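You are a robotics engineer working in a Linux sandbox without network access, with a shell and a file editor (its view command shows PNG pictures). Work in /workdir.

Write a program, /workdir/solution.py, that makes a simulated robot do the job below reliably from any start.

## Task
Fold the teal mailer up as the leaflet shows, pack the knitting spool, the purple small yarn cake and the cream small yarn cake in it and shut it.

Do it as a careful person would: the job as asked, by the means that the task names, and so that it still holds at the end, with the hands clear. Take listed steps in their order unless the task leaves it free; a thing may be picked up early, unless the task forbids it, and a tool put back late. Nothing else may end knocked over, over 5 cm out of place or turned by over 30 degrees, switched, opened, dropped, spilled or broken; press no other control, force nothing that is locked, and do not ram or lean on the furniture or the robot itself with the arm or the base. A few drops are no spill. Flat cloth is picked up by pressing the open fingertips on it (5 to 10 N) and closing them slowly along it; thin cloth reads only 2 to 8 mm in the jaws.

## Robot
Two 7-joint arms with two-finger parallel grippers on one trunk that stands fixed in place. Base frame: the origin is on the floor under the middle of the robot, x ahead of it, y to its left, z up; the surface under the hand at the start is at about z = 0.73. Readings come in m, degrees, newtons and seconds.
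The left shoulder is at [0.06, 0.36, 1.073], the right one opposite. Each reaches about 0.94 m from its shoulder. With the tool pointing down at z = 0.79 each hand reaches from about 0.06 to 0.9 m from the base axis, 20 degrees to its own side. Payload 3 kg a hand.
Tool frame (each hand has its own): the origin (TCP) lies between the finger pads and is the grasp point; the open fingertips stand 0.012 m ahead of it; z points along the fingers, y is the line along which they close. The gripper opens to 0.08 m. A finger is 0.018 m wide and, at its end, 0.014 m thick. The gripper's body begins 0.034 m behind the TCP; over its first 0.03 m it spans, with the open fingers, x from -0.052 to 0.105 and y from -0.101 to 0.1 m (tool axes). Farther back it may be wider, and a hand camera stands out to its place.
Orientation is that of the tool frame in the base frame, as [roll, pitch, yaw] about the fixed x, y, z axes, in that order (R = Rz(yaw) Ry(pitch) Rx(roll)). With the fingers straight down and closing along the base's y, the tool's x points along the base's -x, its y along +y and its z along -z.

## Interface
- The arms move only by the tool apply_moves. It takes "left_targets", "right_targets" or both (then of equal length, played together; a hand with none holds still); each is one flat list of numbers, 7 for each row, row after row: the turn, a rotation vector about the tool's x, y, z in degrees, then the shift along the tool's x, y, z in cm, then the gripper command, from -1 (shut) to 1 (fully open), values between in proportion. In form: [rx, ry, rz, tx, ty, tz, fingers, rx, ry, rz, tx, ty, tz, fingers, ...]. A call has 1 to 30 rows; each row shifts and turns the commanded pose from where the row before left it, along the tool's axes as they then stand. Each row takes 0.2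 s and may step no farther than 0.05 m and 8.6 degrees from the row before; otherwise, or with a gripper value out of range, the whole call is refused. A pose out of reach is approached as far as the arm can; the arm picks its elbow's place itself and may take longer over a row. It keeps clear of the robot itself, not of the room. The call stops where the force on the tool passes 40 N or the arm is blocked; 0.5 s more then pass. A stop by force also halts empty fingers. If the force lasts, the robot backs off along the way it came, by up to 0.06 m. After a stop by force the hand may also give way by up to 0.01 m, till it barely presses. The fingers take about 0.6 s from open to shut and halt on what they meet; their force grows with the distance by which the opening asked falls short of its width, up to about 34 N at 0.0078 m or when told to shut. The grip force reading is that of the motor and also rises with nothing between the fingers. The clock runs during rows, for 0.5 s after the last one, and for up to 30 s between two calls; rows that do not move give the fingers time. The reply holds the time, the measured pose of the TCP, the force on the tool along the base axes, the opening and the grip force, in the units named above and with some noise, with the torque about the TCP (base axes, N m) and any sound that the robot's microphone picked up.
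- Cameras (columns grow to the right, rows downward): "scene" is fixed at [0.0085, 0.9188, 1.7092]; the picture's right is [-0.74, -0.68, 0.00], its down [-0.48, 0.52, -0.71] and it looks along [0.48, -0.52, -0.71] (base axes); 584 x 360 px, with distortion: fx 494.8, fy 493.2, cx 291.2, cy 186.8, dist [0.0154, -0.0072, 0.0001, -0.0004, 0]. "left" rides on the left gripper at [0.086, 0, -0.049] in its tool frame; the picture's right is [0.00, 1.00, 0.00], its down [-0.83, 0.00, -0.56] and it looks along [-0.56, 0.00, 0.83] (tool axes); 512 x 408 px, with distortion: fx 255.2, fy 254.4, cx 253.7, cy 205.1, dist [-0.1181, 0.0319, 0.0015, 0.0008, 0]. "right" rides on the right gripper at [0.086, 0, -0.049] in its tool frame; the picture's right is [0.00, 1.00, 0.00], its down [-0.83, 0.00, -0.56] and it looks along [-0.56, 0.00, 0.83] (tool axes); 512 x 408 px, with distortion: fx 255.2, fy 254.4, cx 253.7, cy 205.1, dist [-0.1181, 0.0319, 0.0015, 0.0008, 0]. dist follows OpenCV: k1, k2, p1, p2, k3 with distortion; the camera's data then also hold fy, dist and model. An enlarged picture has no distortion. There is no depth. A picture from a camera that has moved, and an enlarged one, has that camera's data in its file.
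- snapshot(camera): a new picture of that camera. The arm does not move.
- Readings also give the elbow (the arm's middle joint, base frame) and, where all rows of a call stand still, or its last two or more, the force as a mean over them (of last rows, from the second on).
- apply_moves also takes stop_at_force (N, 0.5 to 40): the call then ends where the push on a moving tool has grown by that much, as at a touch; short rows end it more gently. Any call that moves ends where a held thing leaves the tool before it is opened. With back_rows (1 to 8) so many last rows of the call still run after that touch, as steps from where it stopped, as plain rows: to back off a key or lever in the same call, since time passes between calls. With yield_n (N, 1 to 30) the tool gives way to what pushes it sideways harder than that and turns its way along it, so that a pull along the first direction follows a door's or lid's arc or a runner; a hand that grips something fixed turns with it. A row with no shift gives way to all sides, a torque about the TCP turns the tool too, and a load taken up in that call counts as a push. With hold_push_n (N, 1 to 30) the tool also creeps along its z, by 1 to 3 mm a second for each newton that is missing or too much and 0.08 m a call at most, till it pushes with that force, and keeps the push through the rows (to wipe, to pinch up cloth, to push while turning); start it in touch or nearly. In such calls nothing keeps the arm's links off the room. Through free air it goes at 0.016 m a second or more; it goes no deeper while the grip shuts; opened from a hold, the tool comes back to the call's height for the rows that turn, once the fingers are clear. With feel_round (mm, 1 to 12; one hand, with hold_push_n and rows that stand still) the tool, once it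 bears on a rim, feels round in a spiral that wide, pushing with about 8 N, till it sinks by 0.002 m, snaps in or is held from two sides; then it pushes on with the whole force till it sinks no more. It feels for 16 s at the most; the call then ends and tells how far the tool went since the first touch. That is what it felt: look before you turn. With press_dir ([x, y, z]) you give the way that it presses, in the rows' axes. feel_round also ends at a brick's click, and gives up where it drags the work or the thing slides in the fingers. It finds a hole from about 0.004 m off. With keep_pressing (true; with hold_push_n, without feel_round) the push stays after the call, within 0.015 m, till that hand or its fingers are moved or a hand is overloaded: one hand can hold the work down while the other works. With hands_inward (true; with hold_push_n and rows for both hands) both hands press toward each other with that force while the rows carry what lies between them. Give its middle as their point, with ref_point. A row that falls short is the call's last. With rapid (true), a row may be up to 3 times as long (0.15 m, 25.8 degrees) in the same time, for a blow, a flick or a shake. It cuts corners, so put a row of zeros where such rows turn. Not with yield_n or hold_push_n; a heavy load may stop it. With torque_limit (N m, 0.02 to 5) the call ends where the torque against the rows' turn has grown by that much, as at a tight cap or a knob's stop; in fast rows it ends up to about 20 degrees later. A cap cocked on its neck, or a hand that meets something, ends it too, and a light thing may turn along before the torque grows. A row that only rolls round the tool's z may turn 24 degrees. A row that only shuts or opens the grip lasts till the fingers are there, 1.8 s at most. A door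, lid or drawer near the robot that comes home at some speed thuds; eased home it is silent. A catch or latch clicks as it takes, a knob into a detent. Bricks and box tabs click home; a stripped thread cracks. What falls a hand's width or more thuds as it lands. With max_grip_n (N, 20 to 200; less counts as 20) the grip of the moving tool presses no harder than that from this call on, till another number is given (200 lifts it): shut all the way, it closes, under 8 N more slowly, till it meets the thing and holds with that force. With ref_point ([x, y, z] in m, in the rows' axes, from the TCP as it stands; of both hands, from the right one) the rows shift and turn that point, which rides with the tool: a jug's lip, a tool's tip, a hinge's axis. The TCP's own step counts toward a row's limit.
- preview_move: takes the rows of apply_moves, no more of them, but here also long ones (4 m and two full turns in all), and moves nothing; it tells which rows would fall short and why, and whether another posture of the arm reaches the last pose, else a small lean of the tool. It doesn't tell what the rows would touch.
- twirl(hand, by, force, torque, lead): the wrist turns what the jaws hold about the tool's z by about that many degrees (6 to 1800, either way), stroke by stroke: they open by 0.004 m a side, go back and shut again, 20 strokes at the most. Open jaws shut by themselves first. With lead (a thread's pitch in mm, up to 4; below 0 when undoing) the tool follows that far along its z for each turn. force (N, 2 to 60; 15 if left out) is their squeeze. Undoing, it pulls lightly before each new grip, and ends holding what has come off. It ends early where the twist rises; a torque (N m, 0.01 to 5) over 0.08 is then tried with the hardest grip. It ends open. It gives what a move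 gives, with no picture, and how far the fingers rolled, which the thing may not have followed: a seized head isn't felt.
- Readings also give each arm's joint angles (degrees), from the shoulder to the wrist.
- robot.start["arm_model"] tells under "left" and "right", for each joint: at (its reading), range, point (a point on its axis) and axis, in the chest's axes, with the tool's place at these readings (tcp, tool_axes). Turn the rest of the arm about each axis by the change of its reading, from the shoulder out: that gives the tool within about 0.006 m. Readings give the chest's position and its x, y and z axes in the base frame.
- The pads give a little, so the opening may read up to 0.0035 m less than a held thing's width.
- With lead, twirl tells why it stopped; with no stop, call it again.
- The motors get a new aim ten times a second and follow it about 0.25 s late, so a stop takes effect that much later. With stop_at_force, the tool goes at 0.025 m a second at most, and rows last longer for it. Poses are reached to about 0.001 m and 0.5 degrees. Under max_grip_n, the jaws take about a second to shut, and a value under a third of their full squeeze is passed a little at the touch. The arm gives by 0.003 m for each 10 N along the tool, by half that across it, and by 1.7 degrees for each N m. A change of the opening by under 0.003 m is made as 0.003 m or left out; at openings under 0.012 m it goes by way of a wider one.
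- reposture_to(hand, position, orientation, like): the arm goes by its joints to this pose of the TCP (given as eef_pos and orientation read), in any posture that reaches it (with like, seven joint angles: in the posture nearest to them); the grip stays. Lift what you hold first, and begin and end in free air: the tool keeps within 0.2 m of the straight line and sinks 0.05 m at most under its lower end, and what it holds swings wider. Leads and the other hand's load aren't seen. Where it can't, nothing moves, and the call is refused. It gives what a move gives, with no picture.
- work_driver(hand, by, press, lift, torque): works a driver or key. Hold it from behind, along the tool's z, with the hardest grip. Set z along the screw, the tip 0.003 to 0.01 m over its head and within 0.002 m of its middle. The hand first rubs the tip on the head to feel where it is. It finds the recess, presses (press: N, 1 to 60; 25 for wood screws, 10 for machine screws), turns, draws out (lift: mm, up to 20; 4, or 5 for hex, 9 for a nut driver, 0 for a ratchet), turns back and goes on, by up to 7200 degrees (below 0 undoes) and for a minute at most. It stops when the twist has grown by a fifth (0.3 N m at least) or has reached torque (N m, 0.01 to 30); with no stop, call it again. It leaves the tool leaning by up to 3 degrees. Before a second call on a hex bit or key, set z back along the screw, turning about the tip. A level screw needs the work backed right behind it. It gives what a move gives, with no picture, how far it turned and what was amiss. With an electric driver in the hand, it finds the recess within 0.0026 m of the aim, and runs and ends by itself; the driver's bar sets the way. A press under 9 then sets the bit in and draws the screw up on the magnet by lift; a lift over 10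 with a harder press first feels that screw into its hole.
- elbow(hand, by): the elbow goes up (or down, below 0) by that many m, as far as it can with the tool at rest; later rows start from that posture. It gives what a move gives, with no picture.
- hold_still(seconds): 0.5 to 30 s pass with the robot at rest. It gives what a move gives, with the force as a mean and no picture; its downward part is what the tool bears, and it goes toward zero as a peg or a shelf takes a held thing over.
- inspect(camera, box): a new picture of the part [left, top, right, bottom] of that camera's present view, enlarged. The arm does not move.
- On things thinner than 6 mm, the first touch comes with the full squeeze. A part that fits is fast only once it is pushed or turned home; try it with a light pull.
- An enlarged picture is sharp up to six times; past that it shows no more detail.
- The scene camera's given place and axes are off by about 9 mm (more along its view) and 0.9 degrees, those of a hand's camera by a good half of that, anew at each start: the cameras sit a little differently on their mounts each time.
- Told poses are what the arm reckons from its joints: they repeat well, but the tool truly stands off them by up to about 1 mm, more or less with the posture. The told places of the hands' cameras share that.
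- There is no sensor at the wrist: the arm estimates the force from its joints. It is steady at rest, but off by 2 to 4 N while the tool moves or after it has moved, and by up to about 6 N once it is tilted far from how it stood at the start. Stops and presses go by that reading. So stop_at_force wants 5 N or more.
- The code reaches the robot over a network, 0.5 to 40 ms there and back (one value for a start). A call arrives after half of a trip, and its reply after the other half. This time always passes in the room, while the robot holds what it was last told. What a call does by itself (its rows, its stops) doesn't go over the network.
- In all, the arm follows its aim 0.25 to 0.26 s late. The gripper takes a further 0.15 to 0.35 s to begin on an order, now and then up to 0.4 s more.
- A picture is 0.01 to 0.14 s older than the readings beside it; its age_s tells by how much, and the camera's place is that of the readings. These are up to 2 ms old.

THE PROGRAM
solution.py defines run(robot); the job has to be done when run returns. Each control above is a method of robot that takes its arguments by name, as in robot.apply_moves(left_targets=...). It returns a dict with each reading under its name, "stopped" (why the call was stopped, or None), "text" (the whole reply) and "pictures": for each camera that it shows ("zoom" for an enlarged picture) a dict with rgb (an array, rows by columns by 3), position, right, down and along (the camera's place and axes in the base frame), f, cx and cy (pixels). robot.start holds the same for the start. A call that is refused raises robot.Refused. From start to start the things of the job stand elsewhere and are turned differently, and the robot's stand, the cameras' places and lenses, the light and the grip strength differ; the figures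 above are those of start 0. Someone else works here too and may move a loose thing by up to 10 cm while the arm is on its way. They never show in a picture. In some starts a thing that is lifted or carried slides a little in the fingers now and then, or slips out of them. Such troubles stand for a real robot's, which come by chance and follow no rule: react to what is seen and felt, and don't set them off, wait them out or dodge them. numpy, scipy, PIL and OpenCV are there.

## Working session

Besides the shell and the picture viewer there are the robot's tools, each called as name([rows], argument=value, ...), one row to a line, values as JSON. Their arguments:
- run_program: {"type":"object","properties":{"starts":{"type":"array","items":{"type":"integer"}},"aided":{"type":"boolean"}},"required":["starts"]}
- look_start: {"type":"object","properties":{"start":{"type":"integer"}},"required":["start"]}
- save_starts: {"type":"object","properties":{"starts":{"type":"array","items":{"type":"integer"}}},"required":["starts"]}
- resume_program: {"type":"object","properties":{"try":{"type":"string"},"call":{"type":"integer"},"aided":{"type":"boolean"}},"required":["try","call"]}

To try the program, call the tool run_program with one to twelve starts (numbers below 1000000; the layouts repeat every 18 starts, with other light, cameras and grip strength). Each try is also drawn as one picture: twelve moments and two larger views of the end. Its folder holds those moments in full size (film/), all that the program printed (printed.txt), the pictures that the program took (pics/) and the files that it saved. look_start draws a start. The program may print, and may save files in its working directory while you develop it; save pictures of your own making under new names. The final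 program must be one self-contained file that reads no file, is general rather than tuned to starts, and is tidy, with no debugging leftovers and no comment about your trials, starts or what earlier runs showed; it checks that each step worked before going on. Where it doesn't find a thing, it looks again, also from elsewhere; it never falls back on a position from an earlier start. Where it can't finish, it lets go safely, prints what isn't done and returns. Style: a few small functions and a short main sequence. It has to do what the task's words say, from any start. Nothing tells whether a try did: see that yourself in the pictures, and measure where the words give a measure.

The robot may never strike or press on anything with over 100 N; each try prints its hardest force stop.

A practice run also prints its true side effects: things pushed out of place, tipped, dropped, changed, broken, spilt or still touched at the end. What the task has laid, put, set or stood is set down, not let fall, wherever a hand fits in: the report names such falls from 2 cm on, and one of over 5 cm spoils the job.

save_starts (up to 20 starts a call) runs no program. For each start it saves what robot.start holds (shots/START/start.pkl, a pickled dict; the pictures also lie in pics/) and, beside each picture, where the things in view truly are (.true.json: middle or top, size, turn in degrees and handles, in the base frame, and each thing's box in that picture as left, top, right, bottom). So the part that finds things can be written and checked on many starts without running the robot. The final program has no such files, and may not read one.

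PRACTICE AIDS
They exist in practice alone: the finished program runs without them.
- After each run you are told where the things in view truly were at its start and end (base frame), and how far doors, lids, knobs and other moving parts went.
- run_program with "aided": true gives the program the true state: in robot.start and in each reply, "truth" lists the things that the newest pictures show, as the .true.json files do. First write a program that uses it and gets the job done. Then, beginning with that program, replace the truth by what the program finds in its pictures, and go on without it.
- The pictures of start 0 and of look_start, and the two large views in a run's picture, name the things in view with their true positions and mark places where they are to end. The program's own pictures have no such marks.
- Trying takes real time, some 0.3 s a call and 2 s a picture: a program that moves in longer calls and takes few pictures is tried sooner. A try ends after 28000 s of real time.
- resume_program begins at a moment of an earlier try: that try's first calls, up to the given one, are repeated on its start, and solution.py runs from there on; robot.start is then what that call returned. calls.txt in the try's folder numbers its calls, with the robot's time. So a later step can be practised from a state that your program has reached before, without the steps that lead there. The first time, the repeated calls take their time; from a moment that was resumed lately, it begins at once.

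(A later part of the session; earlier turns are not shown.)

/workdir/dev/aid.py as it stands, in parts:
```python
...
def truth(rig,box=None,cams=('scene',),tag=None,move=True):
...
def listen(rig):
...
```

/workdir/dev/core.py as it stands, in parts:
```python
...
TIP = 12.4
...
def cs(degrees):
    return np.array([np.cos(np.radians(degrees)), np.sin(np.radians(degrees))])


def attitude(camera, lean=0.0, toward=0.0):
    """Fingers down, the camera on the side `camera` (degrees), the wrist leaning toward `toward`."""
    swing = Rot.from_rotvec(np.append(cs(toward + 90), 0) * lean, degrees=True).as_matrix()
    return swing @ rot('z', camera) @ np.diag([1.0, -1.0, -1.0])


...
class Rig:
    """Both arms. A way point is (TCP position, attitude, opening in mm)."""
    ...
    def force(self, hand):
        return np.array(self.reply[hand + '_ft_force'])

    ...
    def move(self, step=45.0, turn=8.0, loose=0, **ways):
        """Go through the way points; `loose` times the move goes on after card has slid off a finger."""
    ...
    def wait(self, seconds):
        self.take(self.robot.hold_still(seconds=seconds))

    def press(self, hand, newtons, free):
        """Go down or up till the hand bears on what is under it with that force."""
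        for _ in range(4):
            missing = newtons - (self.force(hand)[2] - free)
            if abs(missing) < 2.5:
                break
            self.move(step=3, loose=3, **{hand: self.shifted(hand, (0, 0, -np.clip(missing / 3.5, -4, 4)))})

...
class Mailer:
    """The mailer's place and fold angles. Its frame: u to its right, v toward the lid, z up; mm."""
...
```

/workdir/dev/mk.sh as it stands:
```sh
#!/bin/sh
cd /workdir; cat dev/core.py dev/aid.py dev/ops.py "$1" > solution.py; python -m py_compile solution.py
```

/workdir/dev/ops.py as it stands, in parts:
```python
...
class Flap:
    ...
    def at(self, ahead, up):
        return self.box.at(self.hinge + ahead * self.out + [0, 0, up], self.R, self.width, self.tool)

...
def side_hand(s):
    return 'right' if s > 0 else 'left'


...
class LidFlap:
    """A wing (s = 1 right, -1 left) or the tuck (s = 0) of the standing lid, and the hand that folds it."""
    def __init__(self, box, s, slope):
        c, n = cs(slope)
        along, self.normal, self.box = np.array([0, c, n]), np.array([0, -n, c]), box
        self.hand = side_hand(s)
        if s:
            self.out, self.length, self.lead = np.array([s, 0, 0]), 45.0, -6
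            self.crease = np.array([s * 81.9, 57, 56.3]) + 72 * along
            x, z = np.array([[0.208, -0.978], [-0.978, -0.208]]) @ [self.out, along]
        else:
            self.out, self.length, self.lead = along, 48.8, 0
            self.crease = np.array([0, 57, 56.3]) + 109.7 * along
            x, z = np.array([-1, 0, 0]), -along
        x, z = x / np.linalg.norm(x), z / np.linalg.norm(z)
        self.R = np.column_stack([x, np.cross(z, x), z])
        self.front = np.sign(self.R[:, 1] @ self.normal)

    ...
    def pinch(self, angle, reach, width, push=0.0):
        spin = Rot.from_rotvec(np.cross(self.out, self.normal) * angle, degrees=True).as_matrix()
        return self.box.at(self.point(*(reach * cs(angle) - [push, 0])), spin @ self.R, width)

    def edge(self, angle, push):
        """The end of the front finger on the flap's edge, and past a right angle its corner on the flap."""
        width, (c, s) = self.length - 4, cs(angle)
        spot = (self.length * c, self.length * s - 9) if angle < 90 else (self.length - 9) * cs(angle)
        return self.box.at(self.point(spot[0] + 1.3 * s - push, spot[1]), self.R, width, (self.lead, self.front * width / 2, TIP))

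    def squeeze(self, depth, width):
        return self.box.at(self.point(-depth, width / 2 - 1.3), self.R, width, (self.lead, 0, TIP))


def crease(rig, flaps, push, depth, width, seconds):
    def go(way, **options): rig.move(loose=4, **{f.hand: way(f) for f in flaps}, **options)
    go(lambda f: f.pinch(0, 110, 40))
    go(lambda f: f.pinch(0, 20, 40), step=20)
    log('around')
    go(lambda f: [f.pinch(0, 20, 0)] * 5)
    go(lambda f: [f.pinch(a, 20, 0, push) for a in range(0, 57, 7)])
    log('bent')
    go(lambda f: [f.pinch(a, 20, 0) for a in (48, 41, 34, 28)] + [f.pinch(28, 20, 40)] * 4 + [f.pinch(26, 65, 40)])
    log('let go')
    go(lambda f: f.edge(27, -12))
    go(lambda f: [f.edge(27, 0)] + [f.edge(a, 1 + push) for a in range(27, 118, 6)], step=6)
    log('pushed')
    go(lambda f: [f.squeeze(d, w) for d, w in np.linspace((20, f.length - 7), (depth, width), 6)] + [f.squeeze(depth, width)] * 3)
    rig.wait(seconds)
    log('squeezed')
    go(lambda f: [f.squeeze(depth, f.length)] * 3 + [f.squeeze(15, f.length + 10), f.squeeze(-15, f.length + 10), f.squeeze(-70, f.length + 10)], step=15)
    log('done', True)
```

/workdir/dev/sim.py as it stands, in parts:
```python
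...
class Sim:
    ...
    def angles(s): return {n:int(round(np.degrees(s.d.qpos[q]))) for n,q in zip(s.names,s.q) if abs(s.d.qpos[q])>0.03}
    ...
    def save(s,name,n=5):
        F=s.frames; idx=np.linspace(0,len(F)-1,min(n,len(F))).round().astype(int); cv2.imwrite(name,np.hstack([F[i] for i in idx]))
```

View /workdir/runs/002_start0/pics/001_zoom.png

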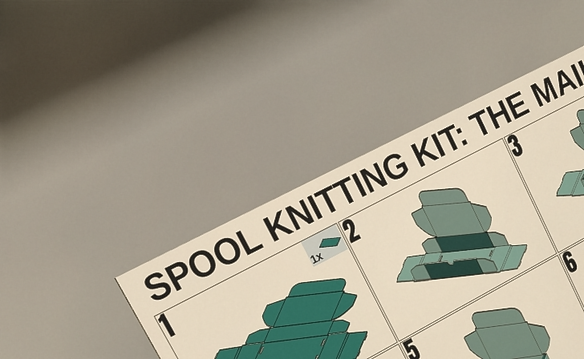

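```bash
cd /workdir && cat runs/002_start0/solution.py | head -30; cat runs/003_start0/solution.py | head -50; ls runs/003_start0/pics
```

```text
import numpy as np, pickle
from scipy.spatial.transform import Rotation as Rot
def run(robot):
    s=robot.start
    out=[]
    for box in ([95,55,195,145],[175,55,275,145],[115,135,215,225],[185,105,285,195],[140,105,170,130]):
        r=robot.inspect(camera='scene',box=box)
        print(r['text'])
        out.append(r)
    print(r.keys(), r['pictures']['zoom'].keys(), r['pictures']['zoom']['rgb'].shape)
    r=robot.apply_moves(left_targets=[0,0,0,0,0,0,1])
    print(r.keys(), r['pictures'].keys(), r['text'])
    print([a for a in dir(robot) if not a.startswith('_')])
import numpy as np, pickle, time
import cv2
from scipy.spatial.transform import Rotation as Rot
np.set_printoptions(precision=4, suppress=True, linewidth=200)
def unit(v):
    v=np.asarray(v,float); return v/np.linalg.norm(v)
def frame(z,x):
    z=unit(z); x=np.asarray(x,float); x=unit(x-z*(x@z)); return np.column_stack([x,np.cross(z,x),z])
def rz(d): return Rot.from_euler('z',d,degrees=True).as_matrix()
def ry(d): return Rot.from_euler('y',d,degrees=True).as_matrix()
def rx(d): return Rot.from_euler('x',d,degrees=True).as_matrix()
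DOWN=frame([0,0,-1],[-1,0,0])
class Rig:
    def __init__(s,robot):
        s.robot=robot; s.r=robot.start; s.truth=robot.start.get('truth')
        s.p={};s.R={};s.g={}
        for h in('left','right'):
            s.sync(h); s.g[h]=s.r[h+'_gripper_width']/0.04-1
            s.g[h]=float(np.clip(s.g[h],-1,1))
    def pos(s,h): return np.array(s.r[h+'_eef_pos'])
    def rot(s,h): return Rot.from_euler('xyz',s.r[h+'_orientation'],degrees=True).as_matrix()
    def F(s,h): return np.array(s.r[h+'_ft_force'])
    def sync(s,h): s.p[h]=s.pos(h); s.R[h]=s.rot(h)
    def rows(s,h,ways,counts):
        out=[];p,R,g=s.p[h],s.R[h],s.g[h]
        for (p1,R1,g1),n in zip(ways,counts):
            w=Rot.from_matrix(R.T@R1).as_rotvec()/n; d=(p1-p)/n
            for i in range(n):
                out.append(list(np.degrees(w))+list(100*R.T@d)+[g1]); R=R@Rot.from_rotvec(w).as_matrix()
            p,g=p1,g1
        s.p[h],s.R[h],s.g[h]=p,R,g
        return out
    def fill(s,h,ways):
        if isinstance(ways,tuple): ways=[ways]
        out=[];p,R,g=s.p[h],s.R[h],s.g[h]
        for w in ways:
            w=tuple(w)+(None,)*(3-len(w))
            p=p if w[0] is None else np.array(w[0],float); R=R if w[1] is None else w[1]; g=g if w[2] is None else w[2]
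            out.append((p,R,g))
        return out
    def go(s,left=None,right=None,step=0.04,turn=8.0,**kw):
        W={h:s.fill(h,w) for h,w in(('left',left),('right',right)) if w is not None}
        n=max(len(w) for w in W.values())
        for h in W: W[h]+= [W[h][-1]]*(n-len(W[h]))
        counts=np.ones(n,int)
        for h,w in W.items():
            p,R=s.p[h],s.R[h]
            for i,(p1,R1,g) in enumerate(w):
                a=np.degrees(Rot.from_matrix(R.T@R1).magnitude())
                counts[i]=max(counts[i],int(np.ceil(np.linalg.norm(p1-p)/step-1e-6)),int(np.ceil(a/turn-1e-6)));p,R=p1,R1
000_left.json
000_left.png
000_right.json
000_right.png
000_scene.json
000_scene.png
003_left.json
003_left.png
004_zoom.json
004_zoom.png
005_zoom.json
005_zoom.png
006_zoom.json
006_zoom.png
007_zoom.json
007_zoom.png
008_zoom.json
008_zoom.png
009_zoom.json
009_zoom.png
010_zoom.json
010_zoom.png
011_zoom.json
011_zoom.png
012_zoom.json
012_zoom.png
013_zoom.json
013_zoom.png
014_zoom.json
014_zoom.png
015_zoom.json
015_zoom.png
018_left.json
018_left.png
019_zoom.json
019_zoom.png
021_zoom.json
021_zoom.png
022_zoom.json
022_zoom.png
024_zoom.json
024_zoom.png
027_zoom.json
027_zoom.png
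```

```bash
cd /workdir && python - <<'E'
from PIL import Image
ims=[Image.open(f'runs/003_start0/pics/{i:03d}_zoom.png') for i in range(4,16)]
W=Image.new('RGB',(4*384,3*306))
for i,im in enumerate(ims): W.paste(im.resize((384,306)),((i%4)*384,(i//4)*306))
W.save('v/leaflet.png')
E
```

```text
(no output)
```

View /workdir/v/leaflet.png

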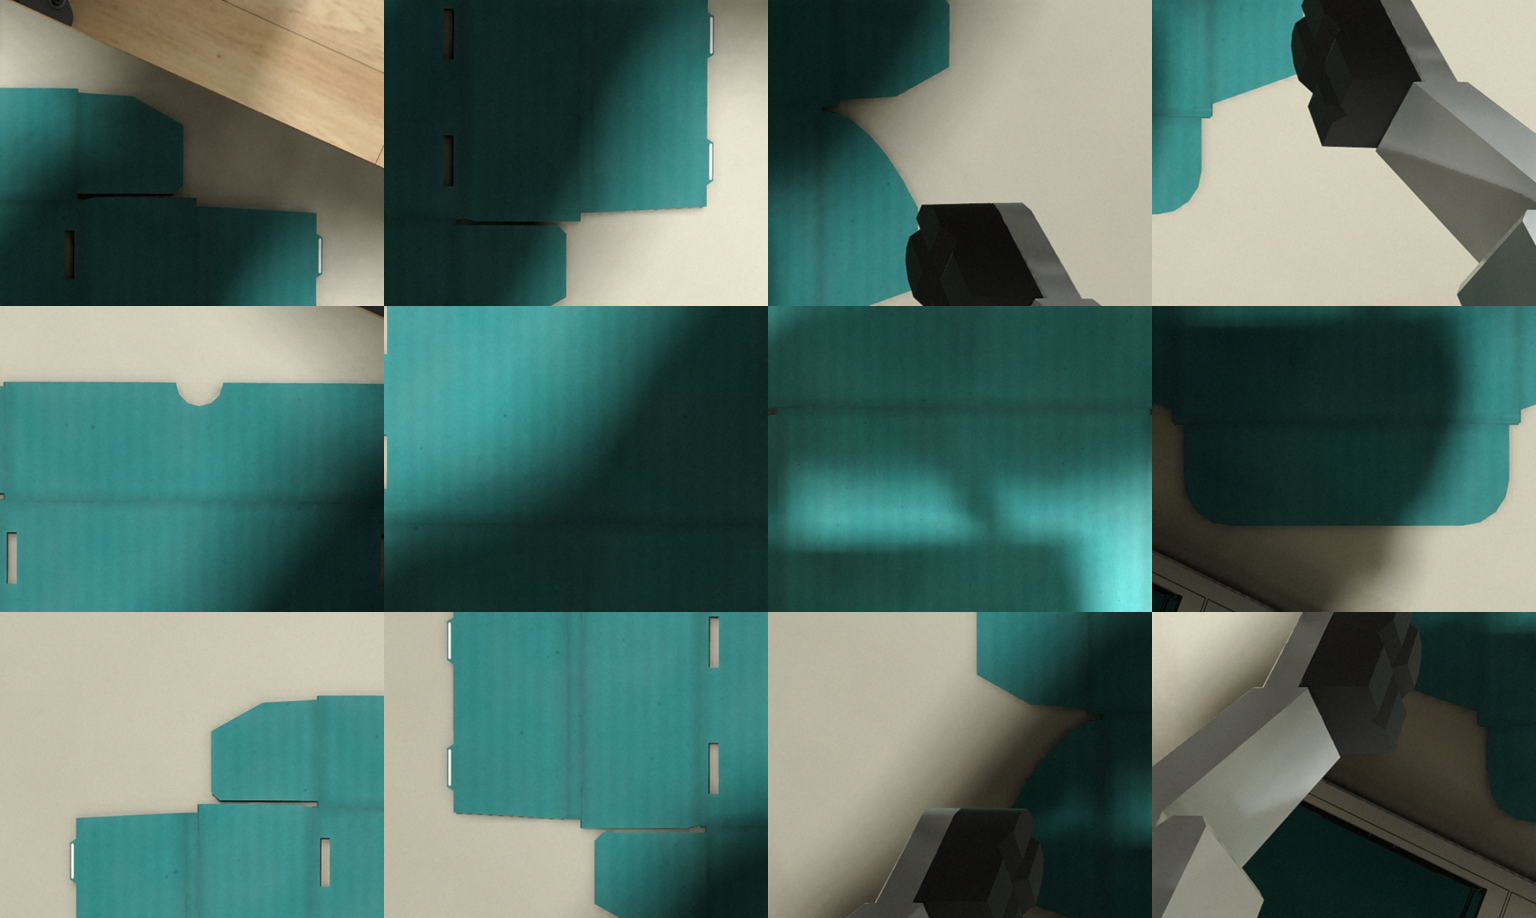

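```bash
cd /workdir && python - <<'E'
from PIL import Image
ims=[Image.open(f'runs/003_start0/pics/{i:03d}_zoom.png') for i in (19,21,22)]
W=Image.new('RGB',(3*512,408))
for i,im in enumerate(ims): W.paste(im.resize((512,408)),(i*512,0))
W.save('v/leaflet.png')
E
```

```text
(no output)
```

View /workdir/v/leaflet.png

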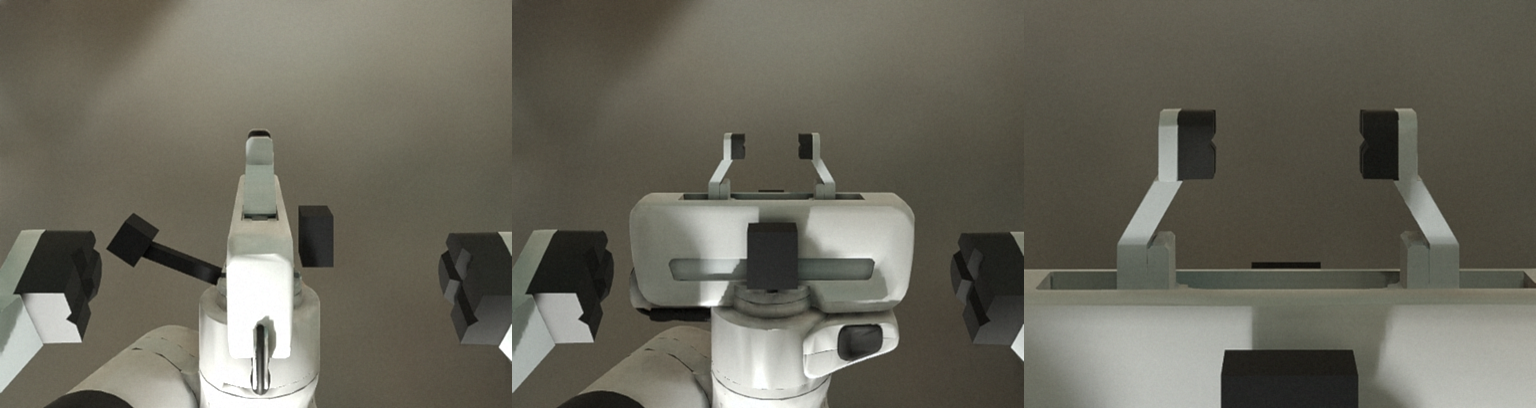

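```bash
cd /workdir && python - <<'E'
from PIL import Image
ims=[Image.open(f'runs/002_start0/pics/{i:03d}_zoom.png') for i in (2,3,4)]
W=Image.new('RGB',(3*584,360))
for i,im in enumerate(ims): W.paste(im,(i*584,0))
W.save('v/leaflet.png')
E
```

```text
(no output)
```

View /workdir/v/leaflet.png

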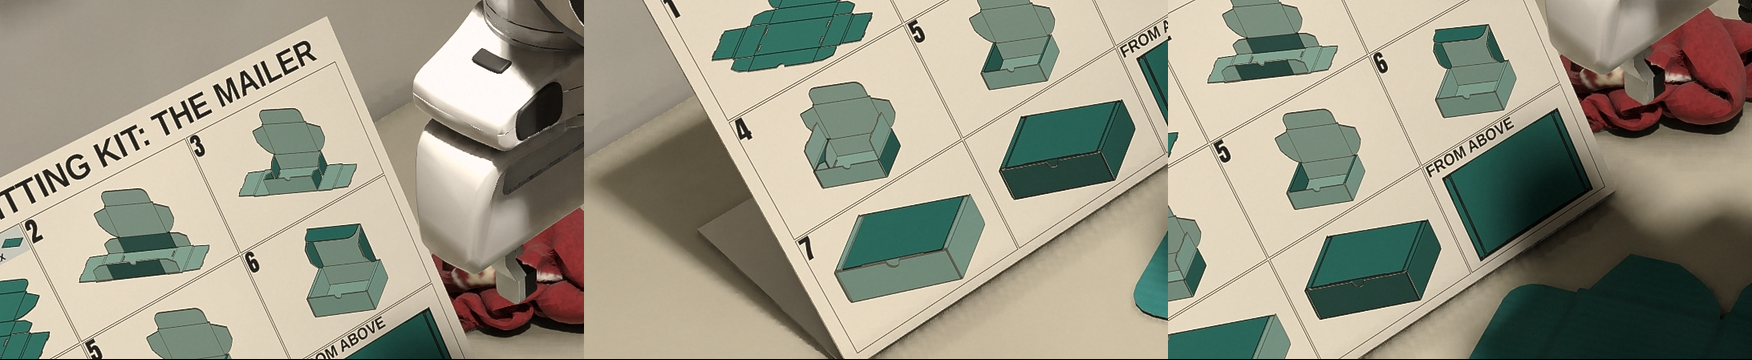

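```bash
cd /workdir && python - <<'E'
s=open('dev/ops.py').read()
s=s.replace("x, z = np.array([[0.208, -0.978], [-0.978, -0.208]]) @ [self.out, along]","c, n = cs(25)\n            x, z = n * self.out - c * along, -c * self.out - n * along")
s=s.replace("self.out, self.length, self.lead = np.array([s, 0, 0]), 45.0, -6","self.out, self.length, self.lead = np.array([s, 0, 0]), 45.0, 7")
s=s.replace("for a in range(0, 57, 7)])","for a in range(0, 43, 7)])")
s=s.replace("for a in (48, 41, 34, 28)] + [f.pinch(28, 20, 40)] * 4 + [f.pinch(26, 65, 40)])","for a in (35, 28, 22)] + [f.pinch(22, 20, 40)] * 4 + [f.pinch(21, 65, 40)])")
s=s.replace("go(lambda f: f.edge(27, -12))","go(lambda f: f.edge(21, -12))").replace("[f.edge(27, 0)] + [f.edge(a, 1 + push) for a in range(27, 118, 6)]","[f.edge(21, 0)] + [f.edge(a, 1 + push) for a in range(21, 118, 6)]")
open('dev/ops.py','w').write(s)
E
python - <<'E'
import numpy as np
# which fingertip edge leads? x = n*out - c*along ; leading edge = smallest component along out
for t in (12,25):
    c,n=np.cos(np.radians(t)),np.sin(np.radians(t)); print(t,'x.out',n)
E
```

```text
12 x.out 0.20791169081775934
25 x.out 0.42261826174069944
```

```bash
cd /workdir && sed -i 's/np.array(\[s, 0, 0\]), 45.0, 7/np.array([s, 0, 0]), 45.0, -7/' dev/ops.py && cat > dev/r1.py <<'E'
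def run(robot):
    global log
    rig=Rig(robot); listen(rig); B=box=truth(rig,tag='start')
    def log(tag,move=False): truth(rig,B,cams=('scene','left','right'),tag=tag,move=move)
    log('s',True)
    A=B.angles['back wall']+B.angles['lid']
    crease(rig,[LidFlap(B,1,A),LidFlap(B,-1,A)],0,30,18,3)
    rig.move(right=B.at([270,-25,180],attitude(-90),80),left=B.at([-200,60,300],attitude(180),80))
    A=B.angles['back wall']+B.angles['lid']
    crease(rig,[LidFlap(B,0,A)],2.5,38,0,5)
E
dev/mk.sh dev/r1.py
```

```text
(no output)
```

resume_program(try="runs/038_start0", call=330, aided=true)

```text
start 0: the program crashed; ended at 419 s after 4 calls; force stops 0; side effects: none; picture: runs/039_start0/film.png
truly, at the start (base frame, m): teal mailer middle [0.548, 0.198, 0.731], turned -66.0 degrees; knitting spool middle [0.736, -0.217, 0.751], turned 124.0 degrees; teal mailer inside top [0.552, 0.2, 0.733], turned -66.0 degrees; small yarn cake middle [0.661, -0.253, 0.753], turned -56.0 degrees; small yarn cake middle [0.604, -0.321, 0.753], turned -16.0 degrees; wooden tray middle [0.668, -0.263, 0.737], turned 124.0 degrees; teal mailer back wall middle [0.625, 0.233, 0.731], turned to -0.0 degrees (shut 90.0, open 0.0); teal mailer lid middle [0.7, 0.266, 0.731], turned to -0.0 degrees (shut 90.0, open 0.0); teal mailer left back ear middle [0.577, 0.337, 0.731], turned to 0.0 degrees (shut 90.0, open 0.0); teal mailer left lid wing middle [0.66, 0.36, 0.731], turned to 0.0 degrees (shut 90.0, open 0.0); teal mailer left outer wall middle [0.499, 0.309, 0.731], turned to -0.0 degrees (shut 90.0, open 0.0); teal mailer right back ear middle [0.67, 0.127, 0.731], turned to 0.0 degrees (shut 90.0, open 0.0); teal mailer right lid wing middle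 [0.743, 0.173, 0.731], turned to 0.0 degrees (shut 90.0, open 0.0); teal mailer left wall top middle [0.486, 0.337, 0.731], turned to 0.0 degrees (shut 90.0, open 0.0); teal mailer tuck flap middle [0.772, 0.298, 0.731], turned to -0.0 degrees (shut 90.0, open 0.0); teal mailer right outer wall middle [0.597, 0.088, 0.731], turned to -0.0 degrees (shut 90.0, open 0.0)
truly, at the end (base frame, m): teal mailer middle [0.465, 0.138, 0.731], turned -89.0 degrees; knitting spool middle [0.463, 0.077, 0.75], turned 179.0 degrees; teal mailer inside top [0.469, 0.138, 0.733], turned -89.0 degrees; small yarn cake middle [0.49, 0.185, 0.752], turned 2.0 degrees; small yarn cake middle [0.448, 0.143, 0.752], turned -3.0 degrees; teal mailer right lid wing middle [0.539, 0.036, 0.84], turned to 1.1 degrees (shut 90.0, open 0.0); teal mailer right wall top middle [0.465, 0.047, 0.787], turned to 89.7 degrees (shut 90.0, open 0.0); teal mailer left lid wing middle [0.537, 0.24, 0.84], turned to 0.8 degrees (shut 90.0, open 0.0); teal mailer right outer wall middle [0.466, 0.044, 0.759], turned to 89.5 degrees (shut 90.0, open 0.0); teal mailer right front ear middle [0.434, 0.047, 0.758], turned to 89.5 degrees (shut 90.0, open 0.0); teal mailer right inner wall middle [0.465, 0.051, 0.76], turned to 89.6 degrees (shut 90.0, open 0.0); teal mailer right back ear middle [0.497, 0.048, 0.758], turned to 89.5 degrees (shut 90.0, open 0.0); teal mailer left wall top middle [0.464, 0.228, 0.787], turned to 89.5 degrees (shut 90.0, open 0.0); teal mailer tuck flap middle [0.562, 0.139, 0.914], turned to -1.3 degrees (shut 90.0, open 0.0); teal mailer left outer wall middle [0.464, 0.231, 0.759], turned to 89.5 degrees (shut 90.0, open 0.0); teal mailer lid middle [0.538, 0.138, 0.839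], turned to -16.4 degrees (shut 90.0, open 0.0)
truly, parts that move: teal mailer back wall turns from 90 (shut) to 0 (open) degrees: -0 at the start, -0 to 89.4 on the way, 89.4 at the end; teal mailer lid turns from 90 (shut) to 0 (open) degrees: -0 at the start, -16.4 to -0 on the way, -16.4 at the end; teal mailer left back ear turns from 90 (shut) to 0 (open) degrees: 0 at the start, 0 to 0 on the way, 0 at the end; teal mailer left lid wing turns from 90 (shut) to 0 (open) degrees: 0 at the start, 0 to 0.8 on the way, 0.8 at the end; teal mailer left outer wall turns from 90 (shut) to 0 (open) degrees: -0 at the start, -0 to 89.5 on the way, 89.5 at the end; teal mailer right back ear turns from 90 (shut) to 0 (open) degrees: 0 at the start, 0 to 89.5 on the way, 89.5 at the end; teal mailer right lid wing turns from 90 (shut) to 0 (open) degrees: 0 at the start, 0 to 1.1 on the way, 1.1 at the end; teal mailer left wall top turns from 90 (shut) to 0 (open) degrees: 0 at the start, 0 to 89.5 on the way, 89.5 at the end
>> start t 418.9 ([0.465, 0.138, 0.731], -89.4, 0) liw=89.7 low=89.5 lwt=89.5 rbe=89.5 rfe=89.5 riw=89.6 rlw=1.1 row=89.5 rwt=89.7 tf=-1.3 F [-1.1 -0.3 -1.1] [-0.5  1.7  1. ] w 79.9 59.8
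>> s t 418.9 ([0.465, 0.138, 0.731], -89.4, 0) lid=-16.4 F [-1.1 -0.3 -1.1] [-0.5  1.7  1. ] w 79.9 59.8
Traceback (most recent call last):
  File "solution.py", line 517, in run
    A=B.angles['back wall']+B.angles['lid']
      ~~~~~~~~^^^^^^^^^^^^^
KeyError: 'back wall'
```

```bash
cd /workdir && sed -i "s/B.angles\['back wall'\]/B.angles.get('back wall',89.3)/" dev/r1.py && dev/mk.sh dev/r1.py
```

```text
(no output)
```

resume_program(try="runs/038_start0", call=330, aided=true)

```text
start 0: the program ran to its end; ended at 478 s after 61 calls; force stops 0; side effects: none; picture: runs/040_start0/film.png
truly, at the start (base frame, m): teal mailer middle [0.548, 0.198, 0.731], turned -66.0 degrees; knitting spool middle [0.736, -0.217, 0.751], turned 124.0 degrees; teal mailer inside top [0.552, 0.2, 0.733], turned -66.0 degrees; small yarn cake middle [0.661, -0.253, 0.753], turned -56.0 degrees; small yarn cake middle [0.604, -0.321, 0.753], turned -16.0 degrees; wooden tray middle [0.668, -0.263, 0.737], turned 124.0 degrees; teal mailer back wall middle [0.625, 0.233, 0.731], turned to -0.0 degrees (shut 90.0, open 0.0); teal mailer lid middle [0.7, 0.266, 0.731], turned to -0.0 degrees (shut 90.0, open 0.0); teal mailer left back ear middle [0.577, 0.337, 0.731], turned to 0.0 degrees (shut 90.0, open 0.0); teal mailer left lid wing middle [0.66, 0.36, 0.731], turned to 0.0 degrees (shut 90.0, open 0.0); teal mailer left outer wall middle [0.499, 0.309, 0.731], turned to -0.0 degrees (shut 90.0, open 0.0); teal mailer right back ear middle [0.67, 0.127, 0.731], turned to 0.0 degrees (shut 90.0, open 0.0); teal mailer right lid wing middle [0.743, 0.173, 0.731], turned to 0.0 degrees (shut 90.0, open 0.0); teal mailer left wall top middle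 [0.486, 0.337, 0.731], turned to 0.0 degrees (shut 90.0, open 0.0); teal mailer tuck flap middle [0.772, 0.298, 0.731], turned to -0.0 degrees (shut 90.0, open 0.0); teal mailer right outer wall middle [0.597, 0.088, 0.731], turned to -0.0 degrees (shut 90.0, open 0.0)
truly, at the end (base frame, m): teal mailer middle [0.465, 0.13, 0.731], turned -89.0 degrees; knitting spool middle [0.461, 0.071, 0.75], turned 176.0 degrees; teal mailer inside top [0.469, 0.13, 0.733], turned -89.0 degrees; small yarn cake middle [0.485, 0.178, 0.752], turned 5.0 degrees; small yarn cake middle [0.445, 0.134, 0.752], turned -2.0 degrees; teal mailer tuck flap middle [0.527, 0.131, 0.893], turned to 102.5 degrees (shut 90.0, open 0.0); teal mailer lid middle [0.536, 0.131, 0.839], turned to -16.6 degrees (shut 90.0, open 0.0); teal mailer left lid wing middle [0.515, 0.214, 0.846], turned to 86.5 degrees (shut 90.0, open 0.0); teal mailer right lid wing middle [0.518, 0.049, 0.846], turned to 90.0 degrees (shut 90.0, open 0.0); teal mailer back wall middle [0.521, 0.131, 0.759], turned to 90.7 degrees (shut 90.0, open 0.0); teal mailer right wall top middle [0.467, 0.039, 0.787], turned to 89.6 degrees (shut 90.0, open 0.0); teal mailer left wall top middle [0.463, 0.22, 0.787], turned to 89.5 degrees (shut 90.0, open 0.0); teal mailer right outer wall middle [0.467, 0.036, 0.759], turned to 89.5 degrees (shut 90.0, open 0.0); teal mailer right inner wall middle [0.467, 0.043, 0.76], turned to 89.6 degrees (shut 90.0, open 0.0); teal mailer left inner wall middle [0.463, 0.216, 0.76], turned to 89.8 degrees (shut 90.0, open 0.0); teal mailer left outer wall middle [0.463, 0.223, 0.759], turned to 89.5 degrees (shut 90.0, open 0.0)
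truly, parts that move: teal mailer back wall turns from 90 (shut) to 0 (open) degrees: -0 at the start, -0 to 90.7 on the way, 90.7 at the end; teal mailer lid turns from 90 (shut) to 0 (open) degrees: -0 at the start, -18.7 to -0 on the way, -16.6 at the end; teal mailer left back ear turns from 90 (shut) to 0 (open) degrees: 0 at the start, 0 to 89.5 on the way, 89.5 at the end; teal mailer left lid wing turns from 90 (shut) to 0 (open) degrees: 0 at the start, -0.1 to 150 on the way, 86.5 at the end; teal mailer left outer wall turns from 90 (shut) to 0 (open) degrees: -0 at the start, -0 to 89.5 on the way, 89.5 at the end; teal mailer right back ear turns from 90 (shut) to 0 (open) degrees: 0 at the start, 0 to 89.5 on the way, 89.5 at the end; teal mailer right lid wing turns from 90 (shut) to 0 (open) degrees: 0 at the start, 0 to 156 on the way, 90 at the end; teal mailer left wall top turns from 90 (shut) to 0 (open) degrees: 0 at the start, 0 to 89.5 on the way, 89.5 at the end
>> start t 418.9 ([0.465, 0.138, 0.731], -89.4, 0) liw=89.7 low=89.5 lwt=89.5 lid=-16.4 rbe=89.5 riw=89.6 rlw=1.1 row=89.5 rwt=89.7 tf=-1.3 F [-1.1 -0.3 -1.1] [-0.5  1.7  1. ] w 79.9 59.8
>> s t 418.9 ([0.465, 0.138, 0.731], -89.4, 0) rfe=89.5 F [-1.1 -0.3 -1.1] [-0.5  1.7  1. ] w 79.9 59.8
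>> around t 423.8 ([0.465, 0.138, 0.731], -89.0, 0) bw=89.4 fw=90.0 F [-1.1 -1.9 -1.7] [ 1.2  1.4 -2.9] w 40.0 39.8
>> bent t 430.2 ([0.466, 0.138, 0.732], -89.0, 0) lbe=89.5 llw=41.6 rlw=41.5 F [-1.3  2.  -1.2] [ 1.6  1.7 -0.5] w 2.8 2.9
>> let go t 434.0 ([0.466, 0.138, 0.731], -90.0, 0) lfe=89.5 llw=17.6 lid=-17.3 rlw=17.7 F [ 0.5  0.6 -0.6] [ 1.1 -0.  -2.9] w 39.8 39.9
>> pushed t 439.9 ([0.472, 0.137, 0.731], -89.0, 0) llw=113.0 rlw=115.1 F [-4.6 -1.7  0.8] [ 3.9  1.5 -2. ] w 40.0 40.0
>> squeezed t 445.8 None llw=150.0 rlw=156.0 F [-3.7 -0.6  0.6] [ 3.3  1.9 -2.9] w 17.6 18.1
>> done t 448.8 ([0.463, 0.131, 0.731], -88.9, 0) llw=86.6 rlw=90.0 F [-1.2 -1.5 -1. ] [ 1.5  2.  -2. ] w 54.7 55.2
>> around t 455.1 ([0.463, 0.131, 0.731], -89.0, 0)  F [-2.3 -0.9 -0.4] [-0.1  0.6  0.8] w 39.8 79.9
>> bent t 459.0 ([0.467, 0.13, 0.731], -89.0, 0) tf=39.9 F [-1.3  1.6  6. ] [-0.7  0.3  0.9] w 2.8 79.9
>> let go t 461.8 ([0.467, 0.13, 0.731], -89.0, 0) bw=90.5 tf=16.5 F [-1.4 -1.2 -0.4] [-0.6  1.3  0.4] w 39.8 79.9
>> pushed t 467.4 ([0.467, 0.13, 0.731], -89.0, 0) tf=118.9 F [ 0.8 -0.8  1.9] [-0.9  0.3  0.4] w 44.9 79.9
>> squeezed t 475.3 ([0.465, 0.13, 0.732], -89.0, 0) lid=-18.7 tf=172.0 F [-1.6 -0.7 23.7] [ 0.   1.2 -0.8] w 6.3 79.9
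>> done t 478.3 ([0.465, 0.13, 0.731], -88.9, 0) lid=-16.6 tf=102.5 F [-0.2 -0.3 -3.3] [-0.2  1.4 -0.1] w 59.4 79.9
```

```bash
cd /workdir && sed -n 360,392p runs/040_start0/calls.txt | tr '\n' ';'; cat >> dev/ops.py <<'E'


def on_lid(box, slope, reach, tilt, width, u=0.0, press=0.0):
    """The rear fingertip on the lid, which stands at `slope` from shut; the tool at `tilt` to the lid."""
    c, n = cs(slope)
    point = [u, 57 - reach * c + (1.3 - press) * n, 56.3 + reach * n + (1.3 - press) * c]
    return box.at(point, attitude(180, 90 - slope - tilt, -90), width, (0, max(width, 5.2) / 2, TIP))


def steering(box, slope, reach, tuck):
    """The upright tool astride the lid's corner, its front finger holding the tuck at that angle."""
    (c, n), beyond = cs(slope), 109.7 - reach
    width = beyond * (c + n * np.tan(np.radians(slope + 90 - tuck))) + 1.3 * (1 + n)
    return on_lid(box, slope, reach, 90 - slope, width)


def shut_lid(rig, box, slope):
    rig.move(step=10, turn=4, left=[on_lid(box, a, 72, 0, 0) for a in np.linspace(slope, 55, 12)])
    log('swung')
    rig.move(step=6, turn=4, loose=4, left=[on_lid(box, 55, 72, 0, 14)] * 3 + [on_lid(box, 55, 72, t, w) for t, w in ((10, 24), (22, 34), (35, 45))])
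    log('astride')
    rig.move(step=6, loose=4, left=[steering(box, *k) for k in ((48, 68, 110), (40, 64, 111), (33, 60, 112))])
    log('33')
    rig.move(step=4, loose=4, left=[steering(box, *k) for k in ((28, 58, 113), (23, 58, 111))])
    log('23')
    rig.move(step=4, loose=4, left=[steering(box, *k) for k in ((19, 58, 104), (15, 58, 95))])
    log('15')
    rig.move(step=2, loose=4, left=[on_lid(box, a, 58, 90 - a, 62) for a in (10, 5, 0)])
    log('0')
    rig.move(step=1, loose=4, left=on_lid(box, 0, 58, 90, 62, press=4))
    rig.wait(3)
    log('pressed')
    rig.move(step=2, loose=4, left=[on_lid(box, a, 58, 90 - a, 70) for a in (0, 6)])
    log('eased')
    rig.move(step=4, loose=4, left=[on_lid(box, a, 58, 90 - a, 80) for a in (12, 20, 30, 40)])
    log('off', True)
E
cat > dev/r1.py <<'E'
def run(robot):
    global log
    rig=Rig(robot); listen(rig); B=Mailer((0.463,0.131),-88.9)
    def log(tag,move=False): truth(rig,B,cams=('scene','left','right'),tag=tag,move=move)
    f=LidFlap(B,0,73)
    print(attitude(180).round(2), f.R.round(2))
    rig.move(loose=4,left=[f.squeeze(d,w) for d,w in np.linspace((20,42),(38,16),6)])
    log('deep')
    rig.move(loose=4,left=[f.squeeze(38,0)]*6)
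    log('shut')
    rig.move(right=B.at([230,-25,110],attitude(0),80))
    shut_lid(rig,B,107)
E
dev/mk.sh dev/r1.py; python - <<'E'
exec(open('/workdir/dev/core.py').read())
print(attitude(180).round(2))
E
```

```text
360 448.8 s snapshot;361 448.9 s snapshot;362 448.9 s snapshot;363 452.0 s apply_moves;364 453.5 s apply_moves;365 455.1 s apply_moves;366 455.1 s snapshot;367 455.1 s snapshot;368 455.1 s snapshot;369 457.1 s apply_moves;370 459.0 s apply_moves;371 459.0 s snapshot;372 459.1 s snapshot;373 459.1 s snapshot;374 461.8 s apply_moves;375 461.8 s snapshot;376 461.9 s snapshot;377 461.9 s snapshot;378 463.0 s apply_moves;379 467.4 s apply_moves;380 467.4 s snapshot;381 467.4 s snapshot;382 467.4 s snapshot;383 469.8 s apply_moves;384 475.3 s hold_still;385 475.3 s snapshot;386 475.4 s snapshot;387 475.4 s snapshot;388 478.3 s apply_moves;389 478.3 s snapshot;390 478.4 s snapshot;391 478.4 s snapshot;[[-1.  0.  0.]
 [ 0.  1.  0.]
 [ 0.  0. -1.]]
```

resume_program(try="runs/040_start0", call=379, aided=true)

```text
start 0: the program ran to its end; ended at 501 s after 46 calls; force stops 0; side effects: kit box flap is still touched; picture: runs/041_start0/film.png
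truly, at the start (base frame, m): teal mailer middle [0.548, 0.198, 0.731], turned -66.0 degrees; knitting spool middle [0.736, -0.217, 0.751], turned 124.0 degrees; teal mailer inside top [0.552, 0.2, 0.733], turned -66.0 degrees; small yarn cake middle [0.661, -0.253, 0.753], turned -56.0 degrees; small yarn cake middle [0.604, -0.321, 0.753], turned -16.0 degrees; wooden tray middle [0.668, -0.263, 0.737], turned 124.0 degrees; teal mailer back wall middle [0.625, 0.233, 0.731], turned to -0.0 degrees (shut 90.0, open 0.0); teal mailer lid middle [0.7, 0.266, 0.731], turned to -0.0 degrees (shut 90.0, open 0.0); teal mailer left back ear middle [0.577, 0.337, 0.731], turned to 0.0 degrees (shut 90.0, open 0.0); teal mailer left lid wing middle [0.66, 0.36, 0.731], turned to 0.0 degrees (shut 90.0, open 0.0); teal mailer left outer wall middle [0.499, 0.309, 0.731], turned to -0.0 degrees (shut 90.0, open 0.0); teal mailer right back ear middle [0.67, 0.127, 0.731], turned to 0.0 degrees (shut 90.0, open 0.0); teal mailer right lid wing middle [0.743, 0.173, 0.731], turned to 0.0 degrees (shut 90.0, open 0.0); teal mailer left wall top middle [0.486, 0.337, 0.731], turned to 0.0 degrees (shut 90.0, open 0.0); teal mailer tuck flap middle [0.772, 0.298, 0.731], turned to -0.0 degrees (shut 90.0, open 0.0); teal mailer right outer wall middle [0.597, 0.088, 0.731], turned to -0.0 degrees (shut 90.0, open 0.0)
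truly, at the end (base frame, m): teal mailer middle [0.445, 0.128, 0.731], turned -89.0 degrees; knitting spool middle [0.445, 0.065, 0.75], turned 176.0 degrees; teal mailer inside top [0.449, 0.128, 0.733], turned -89.0 degrees; small yarn cake middle [0.422, 0.134, 0.752], turned -3.0 degrees; teal mailer lid middle [0.461, 0.129, 0.825], turned to 45.1 degrees (shut 90.0, open 0.0); teal mailer tuck flap middle [0.41, 0.128, 0.841], turned to 104.1 degrees (shut 90.0, open 0.0); teal mailer left lid wing middle [0.445, 0.211, 0.811], turned to 87.3 degrees (shut 90.0, open 0.0); teal mailer right lid wing middle [0.448, 0.046, 0.811], turned to 89.2 degrees (shut 90.0, open 0.0); teal mailer front wall middle [0.389, 0.128, 0.759], turned to 90.0 degrees (shut 90.0, open 0.0); teal mailer back wall middle [0.501, 0.129, 0.759], turned to 91.0 degrees (shut 90.0, open 0.0); teal mailer left wall top middle [0.444, 0.219, 0.787], turned to 89.4 degrees (shut 90.0, open 0.0); teal mailer right wall top middle [0.447, 0.038, 0.787], turned to 89.6 degrees (shut 90.0, open 0.0); teal mailer left inner wall middle [0.444, 0.215, 0.76], turned to 89.9 degrees (shut 90.0, open 0.0); teal mailer left outer wall middle [0.444, 0.222, 0.759], turned to 89.5 degrees (shut 90.0, open 0.0); teal mailer right outer wall middle [0.447, 0.035, 0.759], turned to 89.5 degrees (shut 90.0, open 0.0); wooden tray middle [0.668, -0.263, 0.737], turned 124.0 degrees
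truly, parts that move: teal mailer back wall turns from 90 (shut) to 0 (open) degrees: -0 at the start, -0 to 91.4 on the way, 91 at the end; teal mailer lid turns from 90 (shut) to 0 (open) degrees: -0 at the start, -18.2 to 77.8 on the way, 45.1 at the end; teal mailer left back ear turns from 90 (shut) to 0 (open) degrees: 0 at the start, 0 to 89.5 on the way, 89.5 at the end; teal mailer left lid wing turns from 90 (shut) to 0 (open) degrees: 0 at the start, -0.1 to 150 on the way, 87.3 at the end; teal mailer left outer wall turns from 90 (shut) to 0 (open) degrees: -0 at the start, -0 to 89.5 on the way, 89.5 at the end; teal mailer right back ear turns from 90 (shut) to 0 (open) degrees: 0 at the start, 0 to 89.5 on the way, 89.5 at the end; teal mailer right lid wing turns from 90 (shut) to 0 (open) degrees: 0 at the start, 0 to 156 on the way, 89.2 at the end; teal mailer left wall top turns from 90 (shut) to 0 (open) degrees: 0 at the start, 0 to 89.5 on the way, 89.4 at the end
[[-1.  0.  0.]
 [ 0.  1.  0.]
 [ 0.  0. -1.]] [[-1.   0.  -0. ]
 [ 0.   1.  -0.3]
 [ 0.  -0.3 -1. ]]
>> deep t 469.1 ([0.466, 0.129, 0.731], -89.0, 0) bw=90.5 lbe=89.5 liw=89.7 llw=86.5 low=89.5 lwt=89.5 lid=-16.6 rbe=89.5 riw=89.6 rlw=90.0 rwt=89.7 tf=160.9 F [ 0.1 -0.2  4.6] [ 0.8  0.6 -0.7] w 16.1 79.9
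>> shut t 470.9 ([0.466, 0.129, 0.735], -89.0, 3) lid=-13.5 tf=172.0 F [-2.4 -3.4  6.6] [ 0.8  0.5 -0.7] w 7.4 79.9
>> swung t 479.7 ([0.468, 0.13, 0.732], -89.0, 1) bw=91.4 fw=90.0 lid=35.0 F [-1.8 -0.8  0.2] [-0.5  1.5  0.8] w 7.1 79.9
>> astride t 483.6 ([0.442, 0.128, 0.731], -89.0, 0) lid=16.9 tf=131.9 F [-3.   0.8  1.7] [-2.   1.5  0.7] w 43.3 79.9
>> 33 t 486.1 ([0.446, 0.127, 0.731], -89.0, 0) lfe=89.5 lid=42.7 tf=136.5 F [-0.8  0.4  7.4] [-1.8  1.2  0.5] w 46.6 79.9
>> 23 t 487.5 ([0.446, 0.127, 0.731], -89.0, 0) llw=87.7 lid=51.1 row=89.5 tf=141.1 F [-1.1 -0.2 11.5] [-1.9  1.2  0.4] w 50.3 79.9
>> 15 t 488.9 ([0.446, 0.127, 0.731], -89.0, 0) lid=60.2 tf=147.7 F [-4.6 -1.  15.9] [-1.8  1.2  0.5] w 53.9 79.9
>> 0 t 491.6 ([0.446, 0.127, 0.732], -89.0, 0) lid=72.6 tf=156.6 F [-5.8 -3.2 30.5] [-1.6  1.4  0.5] w 62.7 79.9
>> pressed t 496.5 ([0.446, 0.127, 0.732], -89.0, 0) lid=75.0 tf=172.0 F [-6.8 -2.  34.6] [-1.6  1.4  0.4] w 61.9 79.9
>> eased t 498.5 ([0.446, 0.127, 0.731], -89.0, 0) lid=77.8 tf=140.4 F [-1.4  0.8  7.7] [-1.5  1.8  0.5] w 71.5 79.9
>> off t 501.4 ([0.445, 0.128, 0.731], -89.4, 0) lid=45.1 tf=104.1 F [-0.4 -1.6  0.6] [-1.   2.   0.2] w 79.7 79.9
```

```bash
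cd /workdir && python - <<'E'
s=open('dev/ops.py').read()
i=s.index('def shut_lid')
s=s[:i]+'''def hold_ridge(rig, box, s):
    hand, R = side_hand(s), attitude(90 - 90 * s, 30, 90 - 90 * s)
    R = attitude(90 + 90 * s, 30, 90 - 90 * s) if 0 else R
    rig.move(**{hand: [box.at([s * 150, -5, 130], R, 60), box.at([s * 98, -5, 72], R, 60)]})
    rig.move(step=4, **{hand: box.at([s * 95.5, -5, 63], R, 60)})
    free = rig.force(hand)[2]
    rig.move(step=3, **{hand: box.at([s * 95.5, -5, 54], R, 60)})
    rig.press(hand, 12, free)


def shut_lid(rig, box, slope):
    def behind(a, reach): return on_lid(box, a, reach, 90 - a, 80)
    rig.move(left=[behind(slope + 14, 170), behind(slope + 14, 120)])
    rig.move(step=15, loose=4, left=[behind(a, np.interp(a, [36, 80], [62, 84])) for a in np.arange(slope + 14, 35, -5)])
    log('astride')
    rig.move(step=6, loose=4, left=[steering(box, 33, 60, 112)] * 4)
    log('33')
    rig.move(step=4, loose=4, left=[steering(box, *k) for k in ((28, 58, 113), (23, 58, 111))])
    log('23')
    rig.move(step=4, loose=4, left=[steering(box, *k) for k in ((19, 58, 104), (15, 58, 95))])
    log('15')
    rig.move(step=2, loose=4, left=[on_lid(box, a, 58, 90 - a, 62) for a in (10, 5, 0)])
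    log('0')
    rig.move(step=1, loose=4, left=on_lid(box, 0, 58, 90, 62, press=4))
    rig.wait(3)
    log('pressed')
    rig.move(step=2, loose=4, left=[on_lid(box, a, 58, 90 - a, 70) for a in (0, 6)])
    log('eased')
    rig.move(step=4, loose=4, left=[on_lid(box, a, 58, 90 - a, 80) for a in (12, 20, 30, 40)])
    log('off', True)
'''
open('dev/ops.py','w').write(s)
E
cat > dev/r1.py <<'E'
def run(robot):
    global log
    rig=Rig(robot); listen(rig); B=Mailer((0.465,0.130),-88.9)
    def log(tag,move=False): truth(rig,B,cams=('scene','left','right'),tag=tag,move=move)
    hold_ridge(rig,B,1)
    log('held',True)
    shut_lid(rig,B,106)
E
dev/mk.sh dev/r1.py
```

```text
(no output)
```

resume_program(try="runs/040_start0", call=388, aided=true)

```text
start 0: the program crashed; ended at 495 s after 14 calls; force stops 1, the hardest at 50 N; side effects: kit box flap is still touched; picture: runs/042_start0/film.png
truly, at the start (base frame, m): teal mailer middle [0.548, 0.198, 0.731], turned -66.0 degrees; knitting spool middle [0.736, -0.217, 0.751], turned 124.0 degrees; teal mailer inside top [0.552, 0.2, 0.733], turned -66.0 degrees; small yarn cake middle [0.661, -0.253, 0.753], turned -56.0 degrees; small yarn cake middle [0.604, -0.321, 0.753], turned -16.0 degrees; wooden tray middle [0.668, -0.263, 0.737], turned 124.0 degrees; teal mailer back wall middle [0.625, 0.233, 0.731], turned to -0.0 degrees (shut 90.0, open 0.0); teal mailer lid middle [0.7, 0.266, 0.731], turned to -0.0 degrees (shut 90.0, open 0.0); teal mailer left back ear middle [0.577, 0.337, 0.731], turned to 0.0 degrees (shut 90.0, open 0.0); teal mailer left lid wing middle [0.66, 0.36, 0.731], turned to 0.0 degrees (shut 90.0, open 0.0); teal mailer left outer wall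 middle [0.499, 0.309, 0.731], turned to -0.0 degrees (shut 90.0, open 0.0); teal mailer right back ear middle [0.67, 0.127, 0.731], turned to 0.0 degrees (shut 90.0, open 0.0); teal mailer right lid wing middle [0.743, 0.173, 0.731], turned to 0.0 degrees (shut 90.0, open 0.0); teal mailer left wall top middle [0.486, 0.337, 0.731], turned to 0.0 degrees (shut 90.0, open 0.0); teal mailer tuck flap middle [0.772, 0.298, 0.731], turned to -0.0 degrees (shut 90.0, open 0.0); teal mailer right outer wall middle [0.597, 0.088, 0.731], turned to -0.0 degrees (shut 90.0, open 0.0)
truly, at the end (base frame, m): teal mailer middle [0.413, 0.14, 0.731], turned -69.0 degrees; knitting spool middle [0.429, 0.084, 0.75], turned -163.0 degrees; teal mailer inside top [0.416, 0.141, 0.733], turned -69.0 degrees; small yarn cake middle [0.395, 0.191, 0.752], turned 35.0 degrees; small yarn cake middle [0.386, 0.136, 0.752], turned 24.0 degrees; teal mailer tuck flap middle [0.428, 0.146, 0.884], turned to 105.5 degrees (shut 90.0, open 0.0); teal mailer right wall top middle [0.445, 0.056, 0.787], turned to 89.5 degrees (shut 90.0, open 0.0); teal mailer lid middle [0.456, 0.157, 0.841], turned to 9.0 degrees (shut 90.0, open 0.0); teal mailer right outer wall middle [0.446, 0.053, 0.759], turned to 89.5 degrees (shut 90.0, open 0.0); teal mailer right inner wall middle [0.443, 0.059, 0.76], turned to 89.7 degrees (shut 90.0, open 0.0); teal mailer right lid wing middle [0.469, 0.069, 0.839], turned to 76.1 degrees (shut 90.0, open 0.0); teal mailer left lid wing middle [0.408, 0.228, 0.839], turned to 86.4 degrees (shut 90.0, open 0.0); teal mailer front wall middle [0.36, 0.12, 0.759], turned to 90.0 degrees (shut 90.0, open 0.0); teal mailer left wall top middle [0.38, 0.224,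 0.787], turned to 89.4 degrees (shut 90.0, open 0.0); teal mailer left outer wall middle [0.379, 0.227, 0.759], turned to 89.5 degrees (shut 90.0, open 0.0); wooden tray middle [0.668, -0.263, 0.737], turned 124.0 degrees
truly, parts that move: teal mailer back wall turns from 90 (shut) to 0 (open) degrees: -0 at the start, -0 to 91.4 on the way, 91.4 at the end; teal mailer lid turns from 90 (shut) to 0 (open) degrees: -0 at the start, -18.7 to 12.7 on the way, 9 at the end; teal mailer left back ear turns from 90 (shut) to 0 (open) degrees: 0 at the start, 0 to 0 on the way, 0 at the end; teal mailer left lid wing turns from 90 (shut) to 0 (open) degrees: 0 at the start, 0 to 86.5 on the way, 86.4 at the end; teal mailer left outer wall turns from 90 (shut) to 0 (open) degrees: -0 at the start, -0 to 89.5 on the way, 89.5 at the end; teal mailer right back ear turns from 90 (shut) to 0 (open) degrees: 0 at the start, 0 to 0 on the way, 0 at the end; teal mailer right lid wing turns from 90 (shut) to 0 (open) degrees: 0 at the start, 0 to 90 on the way, 76.1 at the end; teal mailer left wall top turns from 90 (shut) to 0 (open) degrees: 0 at the start, 0 to 89.5 on the way, 89.4 at the end
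>> held t 485.8 ([0.465, 0.13, 0.731], -88.9, 0) bw=90.7 fw=90.0 liw=89.8 llw=86.5 lwt=89.5 lid=-16.6 riw=89.6 rlw=90.0 row=90.0 rwt=89.6 tf=102.4 F [-1.8 -1.5 -0.5] [ 1.4 -0.7  9.9] w 59.4 58.9
>> astride t 494.5 ([0.424, 0.143, 0.731], -67.0, 0) low=89.5 lid=12.7 rlw=74.9 tf=103.7 F [-2.8 -4.5 38.5] [-0.7  0.7  7.2] w 79.9 59.2
Traceback (most recent call last):
  File "solution.py", line 564, in run
    shut_lid(rig,B,106)
    ~~~~~~~~^^^^^^^^^^^
  File "solution.py", line 543, in shut_lid
    rig.move(step=6, loose=4, left=[steering(box, 33, 60, 112)] * 4)
    ~~~~~~~~^^^^^^^^^^^^^^^^^^^^^^^^^^^^^^^^^^^^^^^^^^^^^^^^^^^^^^^^
  File "solution.py", line 102, in move
    raise Trouble(why)
<run_path>.Trouble: stopped in row 2 (left hand): the force on the tool passed its limit at 50 N (the readings are from after the stop); the commanded pose is now the measured one
```

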